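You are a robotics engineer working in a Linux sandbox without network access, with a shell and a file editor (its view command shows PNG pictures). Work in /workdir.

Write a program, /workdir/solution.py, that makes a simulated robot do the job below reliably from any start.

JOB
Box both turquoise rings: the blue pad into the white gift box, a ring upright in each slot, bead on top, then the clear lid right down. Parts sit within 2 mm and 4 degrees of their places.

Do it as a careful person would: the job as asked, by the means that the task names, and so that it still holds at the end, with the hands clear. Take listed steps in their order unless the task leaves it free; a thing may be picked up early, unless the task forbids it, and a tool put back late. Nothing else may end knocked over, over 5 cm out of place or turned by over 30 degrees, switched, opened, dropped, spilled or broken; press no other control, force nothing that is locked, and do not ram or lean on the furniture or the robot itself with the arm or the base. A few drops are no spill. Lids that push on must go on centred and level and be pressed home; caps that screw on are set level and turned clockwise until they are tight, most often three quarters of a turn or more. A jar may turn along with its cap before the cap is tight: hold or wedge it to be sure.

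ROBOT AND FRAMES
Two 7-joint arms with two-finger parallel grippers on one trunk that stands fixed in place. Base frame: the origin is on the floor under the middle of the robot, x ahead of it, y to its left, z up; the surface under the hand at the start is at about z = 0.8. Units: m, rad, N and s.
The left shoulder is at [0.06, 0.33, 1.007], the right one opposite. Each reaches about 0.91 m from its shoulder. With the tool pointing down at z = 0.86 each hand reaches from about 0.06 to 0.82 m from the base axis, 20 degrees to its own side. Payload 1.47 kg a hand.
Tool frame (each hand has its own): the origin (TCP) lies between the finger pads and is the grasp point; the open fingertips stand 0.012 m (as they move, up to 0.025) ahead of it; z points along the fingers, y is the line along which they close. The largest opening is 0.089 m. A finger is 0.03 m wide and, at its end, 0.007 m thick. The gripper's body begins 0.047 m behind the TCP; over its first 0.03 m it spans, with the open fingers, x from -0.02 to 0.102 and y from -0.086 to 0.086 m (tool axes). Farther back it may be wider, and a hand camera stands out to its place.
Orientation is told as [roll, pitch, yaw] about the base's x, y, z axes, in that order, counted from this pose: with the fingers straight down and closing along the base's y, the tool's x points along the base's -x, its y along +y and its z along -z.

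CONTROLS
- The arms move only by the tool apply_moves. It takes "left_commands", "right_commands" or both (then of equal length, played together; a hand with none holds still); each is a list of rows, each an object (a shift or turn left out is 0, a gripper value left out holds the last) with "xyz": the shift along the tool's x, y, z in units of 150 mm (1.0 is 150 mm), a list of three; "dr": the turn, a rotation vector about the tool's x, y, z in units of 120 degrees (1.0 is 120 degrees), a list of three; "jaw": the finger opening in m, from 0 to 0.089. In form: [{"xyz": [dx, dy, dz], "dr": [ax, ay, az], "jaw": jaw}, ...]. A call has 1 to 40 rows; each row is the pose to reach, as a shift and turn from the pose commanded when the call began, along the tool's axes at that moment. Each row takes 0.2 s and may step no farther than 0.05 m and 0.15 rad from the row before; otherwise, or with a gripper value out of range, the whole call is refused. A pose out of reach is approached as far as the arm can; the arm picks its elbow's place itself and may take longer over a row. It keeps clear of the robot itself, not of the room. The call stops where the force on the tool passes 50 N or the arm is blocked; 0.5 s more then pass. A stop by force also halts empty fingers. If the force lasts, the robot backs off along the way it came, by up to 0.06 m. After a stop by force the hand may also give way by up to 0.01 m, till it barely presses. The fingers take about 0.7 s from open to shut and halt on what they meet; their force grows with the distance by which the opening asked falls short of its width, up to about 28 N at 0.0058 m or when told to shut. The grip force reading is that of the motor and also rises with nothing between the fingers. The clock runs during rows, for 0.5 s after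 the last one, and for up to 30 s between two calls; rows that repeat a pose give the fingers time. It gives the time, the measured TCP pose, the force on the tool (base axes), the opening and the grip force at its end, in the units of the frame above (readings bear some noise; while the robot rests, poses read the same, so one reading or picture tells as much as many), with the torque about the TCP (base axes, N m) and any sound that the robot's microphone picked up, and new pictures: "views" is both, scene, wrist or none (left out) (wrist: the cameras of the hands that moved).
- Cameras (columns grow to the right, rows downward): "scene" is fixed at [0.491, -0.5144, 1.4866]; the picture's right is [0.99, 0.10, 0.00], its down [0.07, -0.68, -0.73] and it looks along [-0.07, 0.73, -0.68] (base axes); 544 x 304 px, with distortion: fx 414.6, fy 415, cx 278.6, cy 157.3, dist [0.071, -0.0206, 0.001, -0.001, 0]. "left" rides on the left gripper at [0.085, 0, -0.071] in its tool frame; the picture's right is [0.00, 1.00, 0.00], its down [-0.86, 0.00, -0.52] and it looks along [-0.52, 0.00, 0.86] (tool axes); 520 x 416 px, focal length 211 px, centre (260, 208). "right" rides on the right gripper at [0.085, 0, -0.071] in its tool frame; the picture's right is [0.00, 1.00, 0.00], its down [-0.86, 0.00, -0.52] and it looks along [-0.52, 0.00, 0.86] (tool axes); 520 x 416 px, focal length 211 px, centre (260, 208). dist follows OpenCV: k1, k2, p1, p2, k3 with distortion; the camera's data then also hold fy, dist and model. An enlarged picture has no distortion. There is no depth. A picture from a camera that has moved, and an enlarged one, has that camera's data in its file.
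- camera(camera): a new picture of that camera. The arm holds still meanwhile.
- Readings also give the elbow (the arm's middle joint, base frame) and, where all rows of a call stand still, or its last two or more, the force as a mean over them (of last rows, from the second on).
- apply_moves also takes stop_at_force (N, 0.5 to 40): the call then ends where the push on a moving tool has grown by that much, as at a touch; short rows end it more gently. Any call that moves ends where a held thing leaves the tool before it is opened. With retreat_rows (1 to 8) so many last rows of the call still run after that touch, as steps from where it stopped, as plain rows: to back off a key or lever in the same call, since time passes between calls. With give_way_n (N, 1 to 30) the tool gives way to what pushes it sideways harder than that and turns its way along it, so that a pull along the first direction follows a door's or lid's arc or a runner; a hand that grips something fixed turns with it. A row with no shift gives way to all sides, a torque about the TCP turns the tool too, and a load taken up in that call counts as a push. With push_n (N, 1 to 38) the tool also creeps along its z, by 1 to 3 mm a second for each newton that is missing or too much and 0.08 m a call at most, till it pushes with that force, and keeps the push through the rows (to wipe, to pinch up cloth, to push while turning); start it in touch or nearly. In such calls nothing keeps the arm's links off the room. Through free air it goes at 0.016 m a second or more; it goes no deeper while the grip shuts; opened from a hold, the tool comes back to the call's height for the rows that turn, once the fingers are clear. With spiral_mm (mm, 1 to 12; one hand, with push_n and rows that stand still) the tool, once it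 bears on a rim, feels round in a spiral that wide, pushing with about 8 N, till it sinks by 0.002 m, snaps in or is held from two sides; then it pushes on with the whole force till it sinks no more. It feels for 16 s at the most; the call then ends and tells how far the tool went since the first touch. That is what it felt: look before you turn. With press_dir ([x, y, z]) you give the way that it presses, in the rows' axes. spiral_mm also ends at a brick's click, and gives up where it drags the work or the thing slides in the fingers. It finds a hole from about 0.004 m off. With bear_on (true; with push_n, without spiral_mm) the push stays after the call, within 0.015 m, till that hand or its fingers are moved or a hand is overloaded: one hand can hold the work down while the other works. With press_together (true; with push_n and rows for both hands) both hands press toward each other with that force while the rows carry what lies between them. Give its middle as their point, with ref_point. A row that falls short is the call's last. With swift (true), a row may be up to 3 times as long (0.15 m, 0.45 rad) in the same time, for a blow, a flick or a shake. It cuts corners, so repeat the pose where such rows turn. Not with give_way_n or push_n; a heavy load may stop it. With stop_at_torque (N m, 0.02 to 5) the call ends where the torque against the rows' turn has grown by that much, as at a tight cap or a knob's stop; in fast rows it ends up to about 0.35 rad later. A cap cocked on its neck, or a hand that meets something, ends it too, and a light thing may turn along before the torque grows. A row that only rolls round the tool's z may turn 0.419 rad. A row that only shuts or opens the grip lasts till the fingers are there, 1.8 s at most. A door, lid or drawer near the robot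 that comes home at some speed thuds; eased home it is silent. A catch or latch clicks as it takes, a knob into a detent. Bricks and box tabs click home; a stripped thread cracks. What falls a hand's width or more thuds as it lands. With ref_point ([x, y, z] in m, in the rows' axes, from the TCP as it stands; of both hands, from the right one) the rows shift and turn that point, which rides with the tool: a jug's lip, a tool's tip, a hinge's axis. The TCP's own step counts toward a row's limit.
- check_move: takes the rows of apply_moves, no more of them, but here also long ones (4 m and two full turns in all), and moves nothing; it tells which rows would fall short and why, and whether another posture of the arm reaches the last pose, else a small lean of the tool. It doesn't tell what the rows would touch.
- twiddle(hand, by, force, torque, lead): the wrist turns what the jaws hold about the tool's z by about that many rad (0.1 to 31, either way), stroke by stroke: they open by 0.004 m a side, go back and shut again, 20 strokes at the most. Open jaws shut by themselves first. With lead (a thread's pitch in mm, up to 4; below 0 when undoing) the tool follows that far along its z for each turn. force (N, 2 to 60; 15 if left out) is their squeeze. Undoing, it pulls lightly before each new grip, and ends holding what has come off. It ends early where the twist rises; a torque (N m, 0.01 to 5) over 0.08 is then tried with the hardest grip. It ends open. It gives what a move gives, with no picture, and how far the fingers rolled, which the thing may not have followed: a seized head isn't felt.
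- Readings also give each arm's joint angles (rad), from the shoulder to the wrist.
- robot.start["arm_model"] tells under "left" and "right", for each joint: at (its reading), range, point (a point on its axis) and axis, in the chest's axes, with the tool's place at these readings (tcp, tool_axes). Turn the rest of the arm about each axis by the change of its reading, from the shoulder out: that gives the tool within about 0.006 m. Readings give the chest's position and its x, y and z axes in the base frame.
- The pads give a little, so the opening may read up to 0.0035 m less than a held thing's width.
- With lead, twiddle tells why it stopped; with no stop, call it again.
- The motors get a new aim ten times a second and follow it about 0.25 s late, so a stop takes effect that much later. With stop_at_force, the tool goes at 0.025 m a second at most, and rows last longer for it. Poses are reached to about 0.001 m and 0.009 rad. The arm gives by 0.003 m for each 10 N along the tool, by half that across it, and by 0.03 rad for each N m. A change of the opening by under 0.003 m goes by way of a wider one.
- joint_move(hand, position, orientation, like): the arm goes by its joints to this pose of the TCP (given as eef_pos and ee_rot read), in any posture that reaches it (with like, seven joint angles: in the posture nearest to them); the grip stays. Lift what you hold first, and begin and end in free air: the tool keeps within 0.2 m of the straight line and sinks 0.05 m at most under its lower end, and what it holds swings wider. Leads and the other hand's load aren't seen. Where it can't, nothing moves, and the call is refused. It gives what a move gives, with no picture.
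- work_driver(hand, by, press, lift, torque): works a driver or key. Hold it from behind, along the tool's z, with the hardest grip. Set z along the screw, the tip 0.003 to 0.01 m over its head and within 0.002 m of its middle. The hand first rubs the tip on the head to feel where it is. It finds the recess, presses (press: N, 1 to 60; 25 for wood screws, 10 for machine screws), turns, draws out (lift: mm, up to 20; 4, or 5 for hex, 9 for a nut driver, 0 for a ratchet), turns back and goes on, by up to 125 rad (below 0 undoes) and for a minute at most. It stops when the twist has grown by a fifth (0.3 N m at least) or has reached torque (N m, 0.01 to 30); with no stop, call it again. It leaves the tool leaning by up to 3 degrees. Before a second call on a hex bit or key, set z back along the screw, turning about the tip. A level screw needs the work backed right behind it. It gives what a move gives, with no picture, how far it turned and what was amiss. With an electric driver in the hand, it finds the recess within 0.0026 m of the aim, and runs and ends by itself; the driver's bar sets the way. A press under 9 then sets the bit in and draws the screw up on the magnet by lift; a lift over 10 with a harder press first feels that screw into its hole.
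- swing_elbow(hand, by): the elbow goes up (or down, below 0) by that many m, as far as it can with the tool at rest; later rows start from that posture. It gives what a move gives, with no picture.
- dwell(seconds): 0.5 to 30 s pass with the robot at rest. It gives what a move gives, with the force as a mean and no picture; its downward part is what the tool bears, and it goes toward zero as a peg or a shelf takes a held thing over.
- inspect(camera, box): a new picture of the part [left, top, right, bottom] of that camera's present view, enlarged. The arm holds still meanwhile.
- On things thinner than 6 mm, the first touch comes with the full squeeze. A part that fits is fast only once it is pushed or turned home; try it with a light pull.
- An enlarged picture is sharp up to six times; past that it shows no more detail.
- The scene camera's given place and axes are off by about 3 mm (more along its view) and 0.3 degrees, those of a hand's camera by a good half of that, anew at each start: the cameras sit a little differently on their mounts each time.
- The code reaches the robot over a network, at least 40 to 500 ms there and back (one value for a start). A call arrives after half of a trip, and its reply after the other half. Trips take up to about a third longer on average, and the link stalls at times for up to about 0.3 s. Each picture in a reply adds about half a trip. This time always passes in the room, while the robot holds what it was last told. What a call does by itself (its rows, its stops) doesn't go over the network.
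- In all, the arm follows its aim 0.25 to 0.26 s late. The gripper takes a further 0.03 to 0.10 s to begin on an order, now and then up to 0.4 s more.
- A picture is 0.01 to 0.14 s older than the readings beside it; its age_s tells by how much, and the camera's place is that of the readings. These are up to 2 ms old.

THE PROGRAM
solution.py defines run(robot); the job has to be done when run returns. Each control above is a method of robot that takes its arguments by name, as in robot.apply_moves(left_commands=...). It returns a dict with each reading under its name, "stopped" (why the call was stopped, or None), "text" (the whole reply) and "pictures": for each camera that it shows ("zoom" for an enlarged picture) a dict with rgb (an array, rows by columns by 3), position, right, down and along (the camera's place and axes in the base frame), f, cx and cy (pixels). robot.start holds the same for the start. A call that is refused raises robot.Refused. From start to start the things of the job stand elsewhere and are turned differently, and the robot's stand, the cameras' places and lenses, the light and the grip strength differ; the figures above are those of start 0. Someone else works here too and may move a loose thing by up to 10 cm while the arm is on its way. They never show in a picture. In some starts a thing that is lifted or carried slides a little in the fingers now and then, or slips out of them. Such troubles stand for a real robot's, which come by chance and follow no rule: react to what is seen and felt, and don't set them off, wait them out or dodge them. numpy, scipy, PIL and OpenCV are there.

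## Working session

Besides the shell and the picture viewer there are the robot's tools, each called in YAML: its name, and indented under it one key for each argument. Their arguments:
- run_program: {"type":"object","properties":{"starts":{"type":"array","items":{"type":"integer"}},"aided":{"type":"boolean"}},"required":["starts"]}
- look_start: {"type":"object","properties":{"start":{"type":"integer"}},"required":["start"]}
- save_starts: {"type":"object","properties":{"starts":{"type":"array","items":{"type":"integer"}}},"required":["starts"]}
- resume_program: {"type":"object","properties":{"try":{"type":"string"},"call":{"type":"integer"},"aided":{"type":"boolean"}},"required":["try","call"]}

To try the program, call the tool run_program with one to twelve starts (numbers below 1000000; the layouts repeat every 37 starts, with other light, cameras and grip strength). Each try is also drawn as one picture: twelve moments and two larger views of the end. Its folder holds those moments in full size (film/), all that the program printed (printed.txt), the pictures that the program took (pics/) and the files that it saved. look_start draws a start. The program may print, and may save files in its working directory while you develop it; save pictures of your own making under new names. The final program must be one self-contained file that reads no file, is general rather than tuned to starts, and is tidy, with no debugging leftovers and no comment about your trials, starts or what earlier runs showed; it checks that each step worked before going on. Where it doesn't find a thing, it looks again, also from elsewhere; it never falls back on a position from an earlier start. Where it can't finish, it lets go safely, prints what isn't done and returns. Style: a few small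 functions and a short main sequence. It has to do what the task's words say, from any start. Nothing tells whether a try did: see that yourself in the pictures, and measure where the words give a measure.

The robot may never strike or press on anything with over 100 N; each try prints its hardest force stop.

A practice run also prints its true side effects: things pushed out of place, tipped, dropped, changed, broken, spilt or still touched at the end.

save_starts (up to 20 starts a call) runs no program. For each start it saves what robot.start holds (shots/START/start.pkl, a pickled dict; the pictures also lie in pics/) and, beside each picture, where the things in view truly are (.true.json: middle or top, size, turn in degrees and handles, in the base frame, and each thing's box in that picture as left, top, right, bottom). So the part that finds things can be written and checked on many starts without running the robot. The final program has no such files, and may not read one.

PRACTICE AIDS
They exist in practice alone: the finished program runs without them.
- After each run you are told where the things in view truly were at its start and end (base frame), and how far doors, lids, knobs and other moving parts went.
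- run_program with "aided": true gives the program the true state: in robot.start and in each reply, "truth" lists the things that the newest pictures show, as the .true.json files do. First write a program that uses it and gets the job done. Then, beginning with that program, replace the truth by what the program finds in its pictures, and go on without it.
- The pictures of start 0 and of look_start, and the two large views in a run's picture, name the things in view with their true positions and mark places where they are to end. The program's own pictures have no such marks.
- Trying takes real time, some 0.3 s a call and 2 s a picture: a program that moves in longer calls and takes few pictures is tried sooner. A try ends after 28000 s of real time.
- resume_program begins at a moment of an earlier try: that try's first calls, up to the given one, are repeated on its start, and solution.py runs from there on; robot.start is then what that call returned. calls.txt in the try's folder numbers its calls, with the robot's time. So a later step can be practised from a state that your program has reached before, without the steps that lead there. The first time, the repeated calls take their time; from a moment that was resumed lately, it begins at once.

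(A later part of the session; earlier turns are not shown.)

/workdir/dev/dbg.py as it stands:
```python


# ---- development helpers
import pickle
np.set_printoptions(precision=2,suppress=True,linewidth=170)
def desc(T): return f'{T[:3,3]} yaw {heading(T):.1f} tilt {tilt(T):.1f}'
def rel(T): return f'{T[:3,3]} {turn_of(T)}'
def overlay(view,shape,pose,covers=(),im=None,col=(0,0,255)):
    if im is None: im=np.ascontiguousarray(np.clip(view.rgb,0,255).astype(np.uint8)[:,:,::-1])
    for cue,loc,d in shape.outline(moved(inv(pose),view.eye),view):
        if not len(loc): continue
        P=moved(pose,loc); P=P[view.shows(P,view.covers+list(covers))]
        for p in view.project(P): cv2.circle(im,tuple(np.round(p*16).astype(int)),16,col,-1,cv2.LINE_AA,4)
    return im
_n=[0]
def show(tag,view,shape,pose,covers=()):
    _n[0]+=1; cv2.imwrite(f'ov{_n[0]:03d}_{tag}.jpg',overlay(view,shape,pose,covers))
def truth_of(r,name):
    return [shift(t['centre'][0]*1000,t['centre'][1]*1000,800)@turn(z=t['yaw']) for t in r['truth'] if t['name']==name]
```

run_program:
  starts: [105,111,112,113,114,115,116,117,118,119,120,121]

```text
start 105: the program ran to its end; ended at 423 s after 264 calls; force stops 0; side effects: none; picture: runs/029_start105/film.png
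truly, at the start (base frame, m): gift box middle [0.708, -0.042, 0.809], turned -3.0 degrees; slotted pad middle [0.667, 0.069, 0.81], turned -86.0 degrees; turquoise ring middle [0.484, 0.072, 0.813], turned -128.0 degrees; turquoise ring middle [0.546, -0.12, 0.813], turned -179.0 degrees; clear lid middle [0.621, -0.138, 0.817], turned -1.0 degrees; ring holder middle [0.52, -0.017, 0.809], turned -90.0 degrees; drying cloth middle [0.601, 0.253, 0.801]; side nippers middle [0.526, -0.394, 0.806], turned 92.0 degrees; side nippers handle middle [0.564, -0.399, 0.806], turned to 25.0 degrees (shut 25.0, open 0.0); lamp shade middle [0.667, -0.493, 1.149], turned to 0.0 degrees (shut -40.0, open 40.0)
truly, at the end (base frame, m): gift box middle [0.708, -0.04, 0.809], turned -4.0 degrees; slotted pad middle [0.709, -0.04, 0.814], turned -95.0 degrees; turquoise ring middle [0.719, -0.042, 0.826], turned -97.0 degrees; turquoise ring middle [0.698, -0.039, 0.826], turned 86.0 degrees; clear lid middle [0.709, -0.04, 0.829], turned 86.0 degrees; side nippers middle [0.526, -0.394, 0.806], turned 92.0 degrees; side nippers handle middle [0.564, -0.399, 0.806], turned to 25.0 degrees (shut 25.0, open 0.0); drying cloth middle [0.601, 0.253, 0.801]; lamp shade middle [0.667, -0.493, 1.149], turned to 0.0 degrees (shut -40.0, open 40.0); ring holder middle [0.52, -0.017, 0.809], turned -90.0 degrees; crimping pliers middle [0.598, -0.588, 0.805], turned 10.0 degrees; round-nose pliers handle middle [0.724, -0.4, 0.806], turned to 18.3 degrees (shut 18.0, open 0.0)
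truly, parts that move: side nippers handle turns from 25 (shut) to 0 (open) degrees: 25 at the start, 25 to 25 on the way, 25 at the end; lamp shade turns from -40 (shut) to 40 (open) degrees: 0 at the start, 0 to 0 on the way, 0 at the end; round-nose pliers handle turns from 18 (shut) to 0 (open) degrees: 18.3 at the start, 18.3 to 18.3 on the way, 18.3 at the end
[423] Both rings are boxed.

start 111: the program ran to its end; ended at 405 s after 254 calls; force stops 0; side effects: none; picture: runs/029_start111/film.png
truly, at the start (base frame, m): gift box middle [0.605, 0.083, 0.809], turned 157.0 degrees; slotted pad middle [0.649, 0.195, 0.81], turned 29.0 degrees; turquoise ring middle [0.509, -0.081, 0.813], turned 36.0 degrees; turquoise ring middle [0.481, 0.007, 0.813], turned -51.0 degrees; clear lid middle [0.648, -0.022, 0.817], turned 7.0 degrees; ring holder middle [0.47, 0.083, 0.809], turned -90.0 degrees; side nippers middle [0.476, -0.294, 0.806], turned 92.0 degrees; side nippers handle middle [0.514, -0.299, 0.806], turned to 25.0 degrees (shut 25.0, open 0.0); drying cloth middle [0.551, 0.353, 0.801]; lamp shade middle [0.617, -0.393, 1.149], turned to 0.0 degrees (shut -40.0, open 40.0); round-nose pliers middle [0.704, -0.274, 0.805], turned -32.0 degrees; round-nose pliers handle middle [0.674, -0.3, 0.806], turned to 18.3 degrees (shut 18.0, open 0.0); buffing block middle [0.796, -0.014, 0.824]; flat-nose pliers middle [0.689, -0.382, 0.805], turned -6.0 degrees; silver wire spool middle [0.811, -0.172, 0.828], turned -90.0 degrees; silver wire spool middle [0.811, -0.222, 0.828], turned -90.0 degrees
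truly, at the end (base frame, m): gift box middle [0.604, 0.083, 0.809], turned 156.0 degrees; slotted pad middle [0.603, 0.082, 0.814], turned 66.0 degrees; turquoise ring middle [0.613, 0.078, 0.826], turned 66.0 degrees; turquoise ring middle [0.594, 0.086, 0.826], turned -114.0 degrees; clear lid middle [0.604, 0.083, 0.829], turned -24.0 degrees; side nippers middle [0.476, -0.294, 0.806], turned 92.0 degrees; side nippers handle middle [0.514, -0.299, 0.806], turned to 25.0 degrees (shut 25.0, open 0.0); lamp shade middle [0.617, -0.393, 1.149], turned to 0.0 degrees (shut -40.0, open 40.0); drying cloth middle [0.551, 0.353, 0.801]; ring holder middle [0.47, 0.083, 0.809], turned -90.0 degrees; crimping pliers middle [0.548, -0.488, 0.805], turned 10.0 degrees; crimping pliers handle middle [0.546, -0.518, 0.805], turned to 15.8 degrees (shut 16.0, open 0.0); round-nose pliers handle middle [0.674, -0.3, 0.806], turned to 18.3 degrees (shut 18.0, open 0.0); flat-nose pliers middle [0.689, -0.382, 0.805], turned -6.0 degrees; flat-nose pliers handle middle [0.676, -0.413, 0.806], turned to 13.4 degrees (shut 13.0, open 0.0); round-nose pliers middle [0.704, -0.274, 0.805], turned -32.0 degrees
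truly, parts that move: side nippers handle turns from 25 (shut) to 0 (open) degrees: 25 at the start, 25 to 25 on the way, 25 at the end; lamp shade turns from -40 (shut) to 40 (open) degrees: 0 at the start, 0 to 0 on the way, 0 at the end; round-nose pliers handle turns from 18 (shut) to 0 (open) degrees: 18.3 at the start, 18.3 to 18.3 on the way, 18.3 at the end; crimping pliers handle turns from 16 (shut) to 0 (open) degrees: 15.8 at the start, 15.8 to 15.8 on the way, 15.8 at the end; flat-nose pliers handle turns from 13 (shut) to 0 (open) degrees: 13.4 at the start, 13.4 to 13.4 on the way, 13.4 at the end
[405] Both rings are boxed.

start 112: the program ran to its end; ended at 352 s after 217 calls; force stops 0; side effects: none; picture: runs/029_start112/film.png
truly, at the start (base frame, m): gift box middle [0.617, 0.17, 0.809], turned 133.0 degrees; slotted pad middle [0.456, 0.195, 0.81], turned -93.0 degrees; turquoise ring middle [0.4, 0.018, 0.813], turned 169.0 degrees; turquoise ring middle [0.592, 0.041, 0.813], turned 1.0 degrees; clear lid middle [0.494, -0.029, 0.817], turned -55.0 degrees; ring holder middle [0.47, 0.083, 0.809], turned -90.0 degrees; side nippers handle middle [0.514, -0.299, 0.806], turned to 25.0 degrees (shut 25.0, open 0.0); side nippers middle [0.476, -0.294, 0.806], turned 92.0 degrees; drying cloth middle [0.551, 0.353, 0.801]; lamp shade middle [0.617, -0.393, 1.149], turned to 0.0 degrees (shut -40.0, open 40.0); round-nose pliers middle [0.704, -0.274, 0.805], turned -32.0 degrees; round-nose pliers handle middle [0.674, -0.3, 0.806], turned to 18.3 degrees (shut 18.0, open 0.0); buffing block middle [0.796, -0.014, 0.824]; silver wire spool middle [0.811, -0.172, 0.828], turned -90.0 degrees; wooden block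 middle [0.806, -0.024, 0.808], turned -86.0 degrees; silver wire spool middle [0.811, -0.222, 0.828], turned -90.0 degrees
truly, at the end (base frame, m): gift box middle [0.617, 0.168, 0.809], turned 133.0 degrees; slotted pad middle [0.617, 0.167, 0.814], turned -137.0 degrees; turquoise ring middle [0.61, 0.175, 0.826], turned -138.0 degrees; turquoise ring middle [0.624, 0.159, 0.826], turned 42.0 degrees; clear lid middle [0.617, 0.167, 0.829], turned -48.0 degrees; side nippers middle [0.476, -0.294, 0.806], turned 92.0 degrees; side nippers handle middle [0.514, -0.299, 0.806], turned to 25.0 degrees (shut 25.0, open 0.0); lamp shade middle [0.617, -0.393, 1.149], turned to 0.0 degrees (shut -40.0, open 40.0); drying cloth middle [0.551, 0.353, 0.801]; ring holder middle [0.47, 0.083, 0.809], turned -90.0 degrees; crimping pliers middle [0.548, -0.488, 0.805], turned 10.0 degrees; crimping pliers handle middle [0.546, -0.518, 0.805], turned to 15.8 degrees (shut 16.0, open 0.0); round-nose pliers handle middle [0.674, -0.3, 0.806], turned to 18.3 degrees (shut 18.0, open 0.0); flat-nose pliers middle [0.689, -0.382, 0.805], turned -6.0 degrees; flat-nose pliers handle middle [0.676, -0.413, 0.806], turned to 13.4 degrees (shut 13.0, open 0.0); round-nose pliers middle [0.704, -0.274, 0.805], turned -32.0 degrees
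truly, parts that move: side nippers handle turns from 25 (shut) to 0 (open) degrees: 25 at the start, 25 to 25 on the way, 25 at the end; lamp shade turns from -40 (shut) to 40 (open) degrees: 0 at the start, 0 to 0 on the way, 0 at the end; round-nose pliers handle turns from 18 (shut) to 0 (open) degrees: 18.3 at the start, 18.3 to 18.3 on the way, 18.3 at the end; crimping pliers handle turns from 16 (shut) to 0 (open) degrees: 15.8 at the start, 15.8 to 15.8 on the way, 15.8 at the end; flat-nose pliers handle turns from 13 (shut) to 0 (open) degrees: 13.4 at the start, 13.4 to 13.4 on the way, 13.4 at the end
[352] Both rings are boxed.

start 113: the program ran to its end; ended at 480 s after 250 calls; force stops 0; side effects: none; picture: runs/029_start113/film.png
truly, at the start (base frame, m): gift box middle [0.609, -0.031, 0.809], turned 61.0 degrees; slotted pad middle [0.53, 0.074, 0.81], turned -101.0 degrees; turquoise ring middle [0.433, -0.117, 0.813], turned 62.0 degrees; turquoise ring middle [0.47, -0.057, 0.813], turned 18.0 degrees; clear lid middle [0.533, -0.144, 0.817], turned -166.0 degrees; ring holder middle [0.47, -0.017, 0.809], turned -90.0 degrees; drying cloth middle [0.551, 0.253, 0.801]; lamp shade middle [0.617, -0.493, 1.149], turned to 0.0 degrees (shut -40.0, open 40.0); side nippers middle [0.476, -0.394, 0.806], turned 92.0 degrees; side nippers handle middle [0.514, -0.399, 0.806], turned to 25.0 degrees (shut 25.0, open 0.0)
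truly, at the end (base frame, m): gift box middle [0.61, -0.032, 0.809], turned 60.0 degrees; slotted pad middle [0.61, -0.032, 0.814], turned -120.0 degrees; turquoise ring middle [0.619, -0.037, 0.826], turned 60.0 degrees; turquoise ring middle [0.601, -0.027, 0.826], turned 60.0 degrees; clear lid middle [0.61, -0.031, 0.829], turned 150.0 degrees; side nippers middle [0.476, -0.394, 0.806], turned 92.0 degrees; side nippers handle middle [0.514, -0.399, 0.806], turned to 25.0 degrees (shut 25.0, open 0.0); drying cloth middle [0.551, 0.253, 0.801]; lamp shade middle [0.617, -0.493, 1.149], turned to 0.0 degrees (shut -40.0, open 40.0); ring holder middle [0.47, -0.017, 0.809], turned -90.0 degrees; round-nose pliers handle middle [0.674, -0.4, 0.806], turned to 18.3 degrees (shut 18.0, open 0.0); crimping pliers middle [0.548, -0.588, 0.805], turned 10.0 degrees; round-nose pliers middle [0.704, -0.374, 0.805], turned -32.0 degrees; flat-nose pliers middle [0.689, -0.482, 0.805], turned -6.0 degrees; crimping pliers handle middle [0.546, -0.618, 0.805], turned to 15.8 degrees (shut 16.0, open 0.0)
truly, parts that move: lamp shade turns from -40 (shut) to 40 (open) degrees: 0 at the start, 0 to 0 on the way, 0 at the end; side nippers handle turns from 25 (shut) to 0 (open) degrees: 25 at the start, 25 to 25 on the way, 25 at the end; round-nose pliers handle turns from 18 (shut) to 0 (open) degrees: 18.3 at the start, 18.3 to 18.3 on the way, 18.3 at the end; crimping pliers handle turns from 16 (shut) to 0 (open) degrees: 15.8 at the start, 15.8 to 15.8 on the way, 15.8 at the end; flat-nose pliers handle turns from 13 (shut) to 0 (open) degrees: 13.4 at the start, 13.4 to 13.4 on the way, 13.4 at the end
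[479] Both rings are boxed.

start 114: the program ran to its end; ended at 367 s after 223 calls; force stops 0; side effects: none; picture: runs/029_start114/film.png
truly, at the start (base frame, m): gift box middle [0.567, -0.106, 0.809], turned 166.0 degrees; slotted pad middle [0.57, 0.019, 0.81], turned 88.0 degrees; turquoise ring middle [0.432, -0.249, 0.813], turned 167.0 degrees; turquoise ring middle [0.505, -0.146, 0.813], turned 138.0 degrees; clear lid middle [0.52, -0.257, 0.817], turned -95.0 degrees; ring holder middle [0.47, -0.067, 0.809], turned -90.0 degrees; side nippers middle [0.476, -0.444, 0.806], turned 92.0 degrees; lamp shade middle [0.617, -0.543, 1.149], turned to 0.0 degrees (shut -40.0, open 40.0); drying cloth middle [0.551, 0.203, 0.801]; side nippers handle middle [0.514, -0.449, 0.806], turned to 25.0 degrees (shut 25.0, open 0.0)
truly, at the end (base frame, m): gift box middle [0.569, -0.105, 0.809], turned 166.0 degrees; slotted pad middle [0.569, -0.105, 0.814], turned 76.0 degrees; turquoise ring middle [0.559, -0.101, 0.826], turned 76.0 degrees; turquoise ring middle [0.579, -0.107, 0.826], turned 76.0 degrees; clear lid middle [0.569, -0.105, 0.829], turned -104.0 degrees; side nippers middle [0.476, -0.444, 0.806], turned 92.0 degrees; side nippers handle middle [0.514, -0.449, 0.806], turned to 25.0 degrees (shut 25.0, open 0.0); drying cloth middle [0.551, 0.203, 0.801]; ring holder middle [0.47, -0.067, 0.809], turned -90.0 degrees; lamp shade middle [0.617, -0.543, 1.149], turned to 0.0 degrees (shut -40.0, open 40.0); round-nose pliers handle middle [0.674, -0.45, 0.806], turned to 18.3 degrees (shut 18.0, open 0.0); round-nose pliers middle [0.704, -0.424, 0.805], turned -32.0 degrees
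truly, parts that move: lamp shade turns from -40 (shut) to 40 (open) degrees: 0 at the start, 0 to 0 on the way, 0 at the end; side nippers handle turns from 25 (shut) to 0 (open) degrees: 25 at the start, 25 to 25 on the way, 25 at the end; round-nose pliers handle turns from 18 (shut) to 0 (open) degrees: 18.3 at the start, 18.3 to 18.3 on the way, 18.3 at the end
[367] Both rings are boxed.

start 115: the program ran to its end; ended at 1020 s after 583 calls; force stops 0; side effects: none; picture: runs/029_start115/film.png
truly, at the start (base frame, m): gift box middle [0.586, -0.13, 0.809], turned -3.0 degrees; slotted pad middle [0.668, -0.01, 0.81], turned -120.0 degrees; turquoise ring middle [0.451, 0.063, 0.813], turned -49.0 degrees; turquoise ring middle [0.545, -0.027, 0.82], turned -97.0 degrees; clear lid middle [0.465, -0.104, 0.817], turned -131.0 degrees; lamp shade middle [0.617, -0.493, 1.149], turned to 0.0 degrees (shut -40.0, open 40.0); ring holder middle [0.525, -0.024, 0.809], turned -97.0 degrees; side nippers middle [0.476, -0.394, 0.806], turned 92.0 degrees; side nippers handle middle [0.514, -0.399, 0.806], turned to 25.0 degrees (shut 25.0, open 0.0); drying cloth middle [0.551, 0.253, 0.801]; round-nose pliers handle middle [0.674, -0.4, 0.806], turned to 18.3 degrees (shut 18.0, open 0.0); round-nose pliers middle [0.704, -0.374, 0.805], turned -32.0 degrees; flat-nose pliers middle [0.689, -0.482, 0.805], turned -6.0 degrees
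truly, at the end (base frame, m): gift box middle [0.584, -0.13, 0.809], turned -7.0 degrees; slotted pad middle [0.584, -0.13, 0.814], turned 83.0 degrees; turquoise ring middle [0.573, -0.128, 0.826], turned 82.0 degrees; turquoise ring middle [0.594, -0.131, 0.826], turned -98.0 degrees; clear lid middle [0.584, -0.13, 0.829], turned -97.0 degrees; side nippers middle [0.476, -0.394, 0.806], turned 92.0 degrees; side nippers handle middle [0.514, -0.399, 0.806], turned to 25.0 degrees (shut 25.0, open 0.0); drying cloth middle [0.551, 0.253, 0.801]; lamp shade middle [0.617, -0.493, 1.149], turned to 0.0 degrees (shut -40.0, open 40.0); ring holder middle [0.524, -0.024, 0.809], turned -97.0 degrees; round-nose pliers handle middle [0.674, -0.4, 0.806], turned to 18.3 degrees (shut 18.0, open 0.0); crimping pliers middle [0.548, -0.588, 0.805], turned 10.0 degrees; round-nose pliers middle [0.704, -0.374, 0.805], turned -32.0 degrees; flat-nose pliers middle [0.689, -0.482, 0.805], turned -6.0 degrees; crimping pliers handle middle [0.546, -0.618, 0.805], turned to 15.8 degrees (shut 16.0, open 0.0)
truly, parts that move: lamp shade turns from -40 (shut) to 40 (open) degrees: 0 at the start, 0 to 0 on the way, 0 at the end; side nippers handle turns from 25 (shut) to 0 (open) degrees: 25 at the start, 25 to 25 on the way, 25 at the end; round-nose pliers handle turns from 18 (shut) to 0 (open) degrees: 18.3 at the start, 18.3 to 18.3 on the way, 18.3 at the end; crimping pliers handle turns from 16 (shut) to 0 (open) degrees: 15.8 at the start, 15.8 to 15.8 on the way, 15.8 at the end; flat-nose pliers handle turns from 13 (shut) to 0 (open) degrees: 13.4 at the start, 13.4 to 13.4 on the way, 13.4 at the end
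[111] Trouble: the right hand met something or lost its load
[290] Trouble: the left hand met something or lost its load
[390] Trouble: the pad has slipped
[504] Trouble: the left hand met something or lost its load
[795] Trouble: the second ring would not go into its place
[1020] Both rings are boxed.

start 116: the program ran to its end; ended at 752 s after 451 calls; force stops 0; side effects: none; picture: runs/029_start116/film.png
truly, at the start (base frame, m): gift box middle [0.667, 0.033, 0.809], turned 179.0 degrees; slotted pad middle [0.452, 0.058, 0.81], turned 99.0 degrees; turquoise ring middle [0.416, -0.106, 0.813], turned -130.0 degrees; turquoise ring middle [0.513, -0.006, 0.813], turned 175.0 degrees; clear lid middle [0.449, -0.176, 0.817], turned 169.0 degrees; ring holder middle [0.496, -0.027, 0.809], turned -100.0 degrees; drying cloth middle [0.551, 0.253, 0.801]; side nippers middle [0.476, -0.394, 0.806], turned 92.0 degrees; side nippers handle middle [0.514, -0.399, 0.806], turned to 25.0 degrees (shut 25.0, open 0.0); lamp shade middle [0.617, -0.493, 1.149], turned to 0.0 degrees (shut -40.0, open 40.0)
truly, at the end (base frame, m): gift box middle [0.666, 0.016, 0.809], turned -174.0 degrees; slotted pad middle [0.666, 0.016, 0.814], turned 6.0 degrees; turquoise ring middle [0.666, 0.027, 0.826], turned -174.0 degrees; turquoise ring middle [0.667, 0.005, 0.826], turned -175.0 degrees; clear lid middle [0.666, 0.015, 0.829], turned -174.0 degrees; side nippers middle [0.476, -0.394, 0.806], turned 92.0 degrees; side nippers handle middle [0.514, -0.399, 0.806], turned to 25.0 degrees (shut 25.0, open 0.0); drying cloth middle [0.551, 0.253, 0.801]; lamp shade middle [0.617, -0.493, 1.149], turned to 0.0 degrees (shut -40.0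, open 40.0); ring holder middle [0.496, -0.022, 0.809], turned -103.0 degrees; round-nose pliers handle middle [0.674, -0.4, 0.806], turned to 18.3 degrees (shut 18.0, open 0.0); crimping pliers middle [0.548, -0.588, 0.805], turned 10.0 degrees; round-nose pliers middle [0.704, -0.374, 0.805], turned -32.0 degrees; flat-nose pliers middle [0.689, -0.482, 0.805], turned -6.0 degrees; crimping pliers handle middle [0.546, -0.618, 0.805], turned to 15.8 degrees (shut 16.0, open 0.0)
truly, parts that move: side nippers handle turns from 25 (shut) to 0 (open) degrees: 25 at the start, 25 to 25 on the way, 25 at the end; lamp shade turns from -40 (shut) to 40 (open) degrees: 0 at the start, 0 to 0 on the way, 0 at the end; round-nose pliers handle turns from 18 (shut) to 0 (open) degrees: 18.3 at the start, 18.3 to 18.3 on the way, 18.3 at the end; flat-nose pliers handle turns from 13 (shut) to 0 (open) degrees: 13.4 at the start, 13.4 to 13.4 on the way, 13.4 at the end; crimping pliers handle turns from 16 (shut) to 0 (open) degrees: 15.8 at the start, 15.8 to 15.8 on the way, 15.8 at the end
[273] Trouble: the right hand met something or lost its load
[751] Both rings are boxed.

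start 117: the program ran to its end; ended at 468 s after 304 calls; force stops 0; side effects: none; picture: runs/029_start117/film.png
truly, at the start (base frame, m): gift box middle [0.695, 0.063, 0.809], turned -24.0 degrees; slotted pad middle [0.591, 0.129, 0.81], turned -13.0 degrees; turquoise ring middle [0.51, -0.098, 0.813], turned -24.0 degrees; turquoise ring middle [0.585, -0.034, 0.813], turned -78.0 degrees; clear lid middle [0.696, -0.083, 0.817], turned 175.0 degrees; ring holder middle [0.52, 0.033, 0.809], turned -90.0 degrees; side nippers middle [0.526, -0.344, 0.806], turned 92.0 degrees; side nippers handle middle [0.564, -0.349, 0.806], turned to 25.0 degrees (shut 25.0, open 0.0); lamp shade middle [0.667, -0.443, 1.149], turned to 0.0 degrees (shut -40.0, open 40.0); round-nose pliers handle middle [0.724, -0.35, 0.806], turned to 18.3 degrees (shut 18.0, open 0.0); round-nose pliers middle [0.754, -0.324, 0.805], turned -32.0 degrees; drying cloth middle [0.601, 0.303, 0.801]
truly, at the end (base frame, m): gift box middle [0.749, 0.125, 0.809], turned -22.0 degrees; slotted pad middle [0.749, 0.124, 0.814], turned -22.0 degrees; turquoise ring middle [0.753, 0.134, 0.826], turned -22.0 degrees; turquoise ring middle [0.746, 0.114, 0.826], turned -22.0 degrees; clear lid middle [0.749, 0.124, 0.829], turned 158.0 degrees; side nippers middle [0.526, -0.344, 0.806], turned 92.0 degrees; side nippers handle middle [0.564, -0.349, 0.806], turned to 25.0 degrees (shut 25.0, open 0.0); drying cloth middle [0.601, 0.303, 0.801]; lamp shade middle [0.667, -0.443, 1.149], turned to 0.0 degrees (shut -40.0, open 40.0); ring holder middle [0.52, 0.033, 0.809], turned -90.0 degrees; crimping pliers middle [0.598, -0.538, 0.805], turned 10.0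 degrees; crimping pliers handle middle [0.596, -0.568, 0.805], turned to 15.8 degrees (shut 16.0, open 0.0); round-nose pliers handle middle [0.724, -0.35, 0.806], turned to 18.3 degrees (shut 18.0, open 0.0)
truly, parts that move: side nippers handle turns from 25 (shut) to 0 (open) degrees: 25 at the start, 25 to 25 on the way, 25 at the end; lamp shade turns from -40 (shut) to 40 (open) degrees: 0 at the start, 0 to 0 on the way, 0 at the end; round-nose pliers handle turns from 18 (shut) to 0 (open) degrees: 18.3 at the start, 18.3 to 18.3 on the way, 18.3 at the end; crimping pliers handle turns from 16 (shut) to 0 (open) degrees: 15.8 at the start, 15.8 to 15.8 on the way, 15.8 at the end
[468] Both rings are boxed.

start 118: the program ran to its end; ended at 319 s after 212 calls; force stops 0; side effects: none; picture: runs/029_start118/film.png
truly, at the start (base frame, m): gift box middle [0.612, 0.044, 0.809], turned 78.0 degrees; slotted pad middle [0.488, 0.0, 0.81], turned -112.0 degrees; turquoise ring middle [0.416, -0.017, 0.813], turned 129.0 degrees; turquoise ring middle [0.583, -0.034, 0.813], turned 26.0 degrees; clear lid middle [0.564, -0.164, 0.817], turned 143.0 degrees; ring holder middle [0.47, -0.067, 0.809], turned -90.0 degrees; drying cloth middle [0.551, 0.203, 0.801]
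truly, at the end (base frame, m): gift box middle [0.614, 0.045, 0.809], turned 77.0 degrees; slotted pad middle [0.614, 0.045, 0.814], turned -103.0 degrees; turquoise ring middle [0.604, 0.047, 0.826], turned 77.0 degrees; turquoise ring middle [0.625, 0.043, 0.826], turned 77.0 degrees; clear lid middle [0.614, 0.045, 0.829], turned 77.0 degrees; side nippers middle [0.477, -0.444, 0.806], turned 92.0 degrees; side nippers handle middle [0.514, -0.449, 0.806], turned to 25.0 degrees (shut 25.0, open 0.0); drying cloth middle [0.551, 0.203, 0.801]; ring holder middle [0.47, -0.067, 0.809], turned -90.0 degrees; round-nose pliers handle middle [0.674, -0.449, 0.806], turned to 18.3 degrees (shut 18.0, open 0.0); round-nose pliers middle [0.704, -0.424, 0.805], turned -32.0 degrees
truly, parts that move: side nippers handle turns from 25 (shut) to 0 (open) degrees: 25 at the start, 25 to 25 on the way, 25 at the end; round-nose pliers handle turns from 18 (shut) to 0 (open) degrees: 18.3 at the start, 18.3 to 18.3 on the way, 18.3 at the end
[319] Both rings are boxed.

start 119: the program ran to its end; ended at 1249 s after 701 calls; force stops 0; side effects: none; picture: runs/029_start119/film.png
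truly, at the start (base frame, m): gift box middle [0.59, -0.028, 0.809], turned -54.0 degrees; slotted pad middle [0.515, 0.17, 0.81], turned -101.0 degrees; turquoise ring middle [0.52, 0.089, 0.82], turned -115.0 degrees; turquoise ring middle [0.631, 0.197, 0.813], turned -103.0 degrees; clear lid middle [0.717, -0.011, 0.817], turned -136.0 degrees; ring holder middle [0.539, 0.08, 0.809], turned -115.0 degrees; drying cloth middle [0.601, 0.353, 0.801]; lamp shade middle [0.667, -0.393, 1.149], turned to 0.0 degrees (shut -40.0, open 40.0); side nippers middle [0.526, -0.294, 0.806], turned 92.0 degrees; side nippers handle middle [0.564, -0.299, 0.806], turned to 25.0 degrees (shut 25.0, open 0.0)
truly, at the end (base frame, m): gift box middle [0.638, 0.013, 0.809], turned -55.0 degrees; slotted pad middle [0.638, 0.013, 0.814], turned -145.0 degrees; turquoise ring middle [0.632, 0.022, 0.826], turned -145.0 degrees; turquoise ring middle [0.644, 0.004, 0.826], turned -145.0 degrees; clear lid middle [0.639, 0.013, 0.829], turned -145.0 degrees; side nippers middle [0.526, -0.294, 0.806], turned 92.0 degrees; side nippers handle middle [0.564, -0.299, 0.806], turned to 25.0 degrees (shut 25.0, open 0.0); lamp shade middle [0.667, -0.393, 1.149], turned to 0.0 degrees (shut -40.0, open 40.0); drying cloth middle [0.601, 0.353, 0.801]; ring holder middle [0.537, 0.081, 0.809], turned -115.0 degrees; crimping pliers middle [0.598, -0.488, 0.805], turned 10.0 degrees; crimping pliers handle middle [0.596, -0.518, 0.805], turned to 15.8 degrees (shut 16.0, open 0.0); round-nose pliers handle middle [0.724, -0.3, 0.806], turned to 18.3 degrees (shut 18.0, open 0.0); flat-nose pliers middle [0.739, -0.382, 0.805], turned -6.0 degrees
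truly, parts that move: lamp shade turns from -40 (shut) to 40 (open) degrees: 0 at the start, 0 to 0 on the way, 0 at the end; side nippers handle turns from 25 (shut) to 0 (open) degrees: 25 at the start, 25 to 25 on the way, 25 at the end; round-nose pliers handle turns from 18 (shut) to 0 (open) degrees: 18.3 at the start, 18.3 to 18.3 on the way, 18.3 at the end; crimping pliers handle turns from 16 (shut) to 0 (open) degrees: 15.8 at the start, 15.8 to 15.8 on the way, 15.8 at the end; flat-nose pliers handle turns from 13 (shut) to 0 (open) degrees: 13.4 at the start, 13.4 to 13.4 on the way, 13.4 at the end
[297] Trouble: the left hand met something or lost its load
[566] Trouble: the right hand met something or lost its load
[926] Trouble: the second ring would not go into its place
[1249] Both rings are boxed.

start 120: the program ran to its end; ended at 547 s after 352 calls; force stops 0; side effects: none; picture: runs/029_start120/film.png
truly, at the start (base frame, m): gift box middle [0.584, -0.171, 0.809], turned -68.0 degrees; slotted pad middle [0.655, -0.012, 0.81], turned 12.0 degrees; turquoise ring middle [0.424, -0.16, 0.804], turned -4.0 degrees; turquoise ring middle [0.495, -0.093, 0.82], turned -109.0 degrees; clear lid middle [0.542, -0.281, 0.817], turned 112.0 degrees; ring holder middle [0.475, -0.086, 0.809], turned -109.0 degrees; drying cloth middle [0.551, 0.153, 0.801]; lamp shade middle [0.617, -0.593, 1.149], turned to 0.0 degrees (shut -40.0, open 40.0); side nippers middle [0.476, -0.494, 0.806], turned 92.0 degrees; side nippers handle middle [0.514, -0.499, 0.806], turned to 25.0 degrees (shut 25.0, open 0.0)
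truly, at the end (base frame, m): gift box middle [0.583, -0.171, 0.809], turned -68.0 degrees; slotted pad middle [0.584, -0.171, 0.814], turned -68.0 degrees; turquoise ring middle [0.574, -0.174, 0.826], turned -69.0 degrees; turquoise ring middle [0.593, -0.166, 0.826], turned -68.0 degrees; clear lid middle [0.583, -0.171, 0.829], turned 112.0 degrees; side nippers middle [0.476, -0.494, 0.806], turned 92.0 degrees; ring holder middle [0.476, -0.082, 0.809], turned -110.0 degrees; drying cloth middle [0.551, 0.153, 0.801]; side nippers handle middle [0.514, -0.499, 0.806], turned to 25.0 degrees (shut 25.0, open 0.0); round-nose pliers handle middle [0.674, -0.5, 0.806], turned to 18.3 degrees (shut 18.0, open 0.0); round-nose pliers middle [0.704, -0.474, 0.805], turned -32.0 degrees
truly, parts that move: lamp shade turns from -40 (shut) to 40 (open) degrees: 0 at the start, 0 to 0 on the way, 0 at the end; side nippers handle turns from 25 (shut) to 0 (open) degrees: 25 at the start, 25 to 25 on the way, 25 at the end; round-nose pliers handle turns from 18 (shut) to 0 (open) degrees: 18.3 at the start, 18.3 to 18.3 on the way, 18.3 at the end
[547] Both rings are boxed.

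start 121: the program ran to its end; ended at 359 s after 233 calls; force stops 0; side effects: none; picture: runs/029_start121/film.png
truly, at the start (base frame, m): gift box middle [0.648, -0.158, 0.809], turned -95.0 degrees; slotted pad middle [0.513, 0.037, 0.81], turned 98.0 degrees; turquoise ring middle [0.548, -0.241, 0.813], turned 98.0 degrees; turquoise ring middle [0.608, -0.009, 0.813], turned 132.0 degrees; clear lid middle [0.478, -0.243, 0.817], turned -34.0 degrees; drying cloth middle [0.551, 0.203, 0.801]; ring holder middle [0.47, -0.067, 0.809], turned -90.0 degrees; lamp shade middle [0.617, -0.543, 1.149], turned to 0.0 degrees (shut -40.0, open 40.0); side nippers middle [0.476, -0.444, 0.806], turned 92.0 degrees; side nippers handle middle [0.514, -0.449, 0.806], turned to 25.0 degrees (shut 25.0, open 0.0)
truly, at the end (base frame, m): gift box middle [0.652, -0.158, 0.809], turned -96.0 degrees; slotted pad middle [0.652, -0.157, 0.814], turned 84.0 degrees; turquoise ring middle [0.642, -0.156, 0.826], turned 84.0 degrees; turquoise ring middle [0.663, -0.158, 0.826], turned 84.0 degrees; clear lid middle [0.652, -0.158, 0.829], turned -6.0 degrees; side nippers middle [0.476, -0.444, 0.806], turned 92.0 degrees; side nippers handle middle [0.514, -0.449, 0.806], turned to 25.0 degrees (shut 25.0, open 0.0); drying cloth middle [0.551, 0.203, 0.801]; ring holder middle [0.47, -0.067, 0.809], turned -90.0 degrees; lamp shade middle [0.617, -0.543, 1.149], turned to 0.0 degrees (shut -40.0, open 40.0); round-nose pliers handle middle [0.674, -0.45, 0.806], turned to 18.3 degrees (shut 18.0, open 0.0); round-nose pliers middle [0.704, -0.424, 0.805], turned -32.0 degrees
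truly, parts that move: lamp shade turns from -40 (shut) to 40 (open) degrees: 0 at the start, 0 to 0 on the way, 0 at the end; side nippers handle turns from 25 (shut) to 0 (open) degrees: 25 at the start, 25 to 25 on the way, 25 at the end; round-nose pliers handle turns from 18 (shut) to 0 (open) degrees: 18.3 at the start, 18.3 to 18.3 on the way, 18.3 at the end
[358] Both rings are boxed.
```

```bash
cd /workdir; ls; cat build.sh; wc -l src/*; ls runs | tail -5
```

```text
__pycache__
build.sh
dev
pics
runs
shots
solution.py
src
start0
summ.py
view
#!/bin/sh
cd /workdir
if [ "$1" = final ]; then cat src/*.py > solution.py
elif [ "$1" = sab ]; then (cat src/*.py dev/dbg.py dev/trace.py | sed 's/for _ in range(36):/for _ in range(50):/'; echo "SAB=dict($2); SEED=${3:-0}"; cat dev/sab.py) > solution.py
else cat src/*.py dev/dbg.py dev/trace.py > solution.py; fi
python3 -m py_compile solution.py && wc -l solution.py
  260 src/a_geom.py
  404 src/b_vision.py
  197 src/c_arm.py
  201 src/d_bench.py
  251 src/e_plan.py
  255 src/f_steps.py
 1568 total
029_start117
029_start118
029_start119
029_start120
029_start121
```

```bash
cd /workdir; sh dev/sum2.sh runs/029_* 2>&1 | cut -c1-220 | head -150
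```

```text
== runs/029_start105
[100] pad>box r w45 gc8 l16/15: s1.4
[147] first>pad r w11 gc0 l9/9: s12.6 s12.7 s13.1 hand(0.8 0.3 -1.4|1 0 -4 q0.96)
[263] second>pad r w15 gc19 l15/15:
[359] lid>box r w58 gc0 l12/12: s2.0 [423] Both rings are boxed.
== runs/029_start111
[105] pad>box l w45 gc0 l0/0: s3.5
[161] first>pad l w11 gc0 l0/0:
[216] second>pad l w11 gc0 l0/0: s2.4
[314] lid>box r w58 gc0 l8/7: hand(-0.0 0.5 -4.4|1 0 -0 q0.97) [405] Both rings are boxed.
== runs/029_start112
[84] pad>box l w45 gc0 l0/0:
[130] first>pad l w11 gc0 l0/0: s2.5
[186] second>pad l w11 gc0 l0/0:
[286] lid>box l w58 gc0 l0/0: s1.7 s4.9 [352] Both rings are boxed.
== runs/029_start113
[163] pad>box l w45 gc0 l0/0:
[220] first>pad l w11 gc3 l0/0: s2.0
[291] second>pad r w11 gc0 l0/0: s2.1
[397] lid>box r w58 gc0 l0/0: hand(0.1 -0.2 -3.9|0 -0 0 q0.96) s2.1 [479] Both rings are boxed.
== runs/029_start114
[101] pad>box r w45 gc0 l0/0: s3.7
[153] first>pad r w11 gc0 l0/0: s2.3
[209] second>pad r w11 gc0 l0/0: s2.4
[302] lid>box r w58 gc0 l0/0: s1.8 s5.1 [367] Both rings are boxed.
== runs/029_start115
[91] pad>box r w45 gc0 l4/3: DROP [111]d met something or lost its load;
[263] pad>box l w45 gc18 l54/36: DROP [290]d met something or lost its load;
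[363] pad>None l w45 gc20 l25/54: hand(-0.0 -0.0 0.0|-0 -0 -0 q0.32) [390]the pad has slipped; s14.3
[478] pad>None l w45 gc25 l45/34: DROP [504]d met something or lost its load;
[554] pad>box r w45 gc0 l5/3:
[623] first>pad r w11 gc0 l0/0: s2.2
[705] second>pad r w11 gc0 l0/0: hand(-0.4 0.4 -0.1|1 -0 5 q0.84) s11.9 hand(-1.0 0.4 -1.0|1 -0 0 q0.88) s11.0 s11.5 s5.0 [795]ring would not go into its place;
[879] second>pad r w15 gc19 l0/0: s2.3
[954] lid>box r w58 gc0 l0/0: [1020] Both rings are boxed.
== runs/029_start116
[100] pad>box l w45 gc0 l4/4:
[167] first>pad r w11 gc41 l3/17: hand(0.2 -0.1 0.1|-1 -2 4 q0.6) s14.3 hand(-0.3 -0.0 0.1|-0 -0 -0 q0.59) s14.3 hand(-0.3 -0.3 -0.0|-1 0 -2 q0.52) DROP [273]d met something or lost its load; NS(2.6 -0.5 -7.7|-81 0 -0)
[330] first>None r w15 gc27 l8/8: hand(-0.0 0.1 -0.2|-1 0 -1 q0.69) s2.0
[422] second>pad l w11 gc0 l5/5:
[503] first>ring holder l w15 gc23 l51/30:
[587] first>pad l w11 gc0 l10/10: s2.6
[676] lid>box l w58 gc0 l8/8: s2.3 [751] Both rings are boxed.
== runs/029_start117
[154]   STOP short ['right hand out of reach, approached as far as the [156]   STOP short ['right hand out of reach, approached as far as the
[170] pad>box l w45 gc8 l12/12:
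[230] first>pad l w11 gc0 l9/10:
[287] second>pad l w11 gc0 l15/15:
[401] lid>box l w58 gc0 l28/28: hand(-0.0 -3.1 -3.5|-6 0 -0 q0.97) s1.8 [468] Both rings are boxed.
== runs/029_start118
[76] pad>box l w45 gc0 l0/0: s0.1
[120] first>pad l w11 gc0 l0/0: s2.9
[167] second>pad l w11 gc0 l0/0: s3.3
[256] lid>box r w58 gc0 l3/3: s2.4 [319] Both rings are boxed.
== runs/029_start119
[135] pad>box l w45 gc0 l0/0:
[185] first>pad l w11 gc0 l0/0: s11.4 hand(0.3 1.7 0.3|8 0 -0 q0.91)
[263] second>pad l w11 gc0 l5/4: DROP [297]d met something or lost its load;
[389] first>ring holder l w11 gc0 l0/0: s1.8
[442] second>None l w19.6 gc54 l14/14: hand(-0.0 -1.0 1.6|1 2 -0 q0.8)
[534] second>None r w19.6 gc14 l50/24: DROP [566]d met something or lost its load;
[664] first>pad l w11 gc0 l0/0: s2.1
[724] second>None l w19.6 gc14 l49/24: hand(0.0 -0.2 -0.1|0 0 -1 q0.66) s0.8
[807] second>ring holder r w15 gc27 l50/30: s-1.2 s6.7 s6.5 s6.5 s6.4 [926]ring would not go into its place;
[1017] second>ring holder r w15 gc27 l50/30:
[1084] second>pad l w11 gc0 l5/4: hand(0.8 -0.6 1.3|-2 0 2 q0.9) s2.5
[1180] lid>box l w58 gc0 l20/20: s2.0 [1249] Both rings are boxed.
== runs/029_start120
[72] pad>box r w45 gc0 l4/3: hand(-0.2 -0.1 -1.5|-0 0 0 q0.93)
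[135] first>pad r w11 gc0 l0/0: NS(0.5 -0.1 0.2|0 0 5)
[198] first>pad r w11 gc0 l0/0: hand(-0.1 0.1 0.1|0 0 -6 q0.95)
[282] second>ring holder l w15 gc23 l51/30:
[363] second>pad r w11 gc0 l0/0: s2.4
[447] lid>box r w58 gc0 l0/0: s4.2 hand(0.0 -0.2 -6.4|-0 -0 -0 q0.97) s7.7 hand(-0.1 -0.2 -5.4|-0 0 0 q0.96) s2.2 [547] Both rings are boxed.
== runs/029_start121
[97] pad>box r w45 gc0 l0/0:
[151] first>pad r w11 gc0 l0/0: s1.5
[202] second>pad r w11 gc0 l0/0: s2.4
[281] lid>box r w58 gc0 l0/0: s2.2 [358] Both rings are boxed.
```

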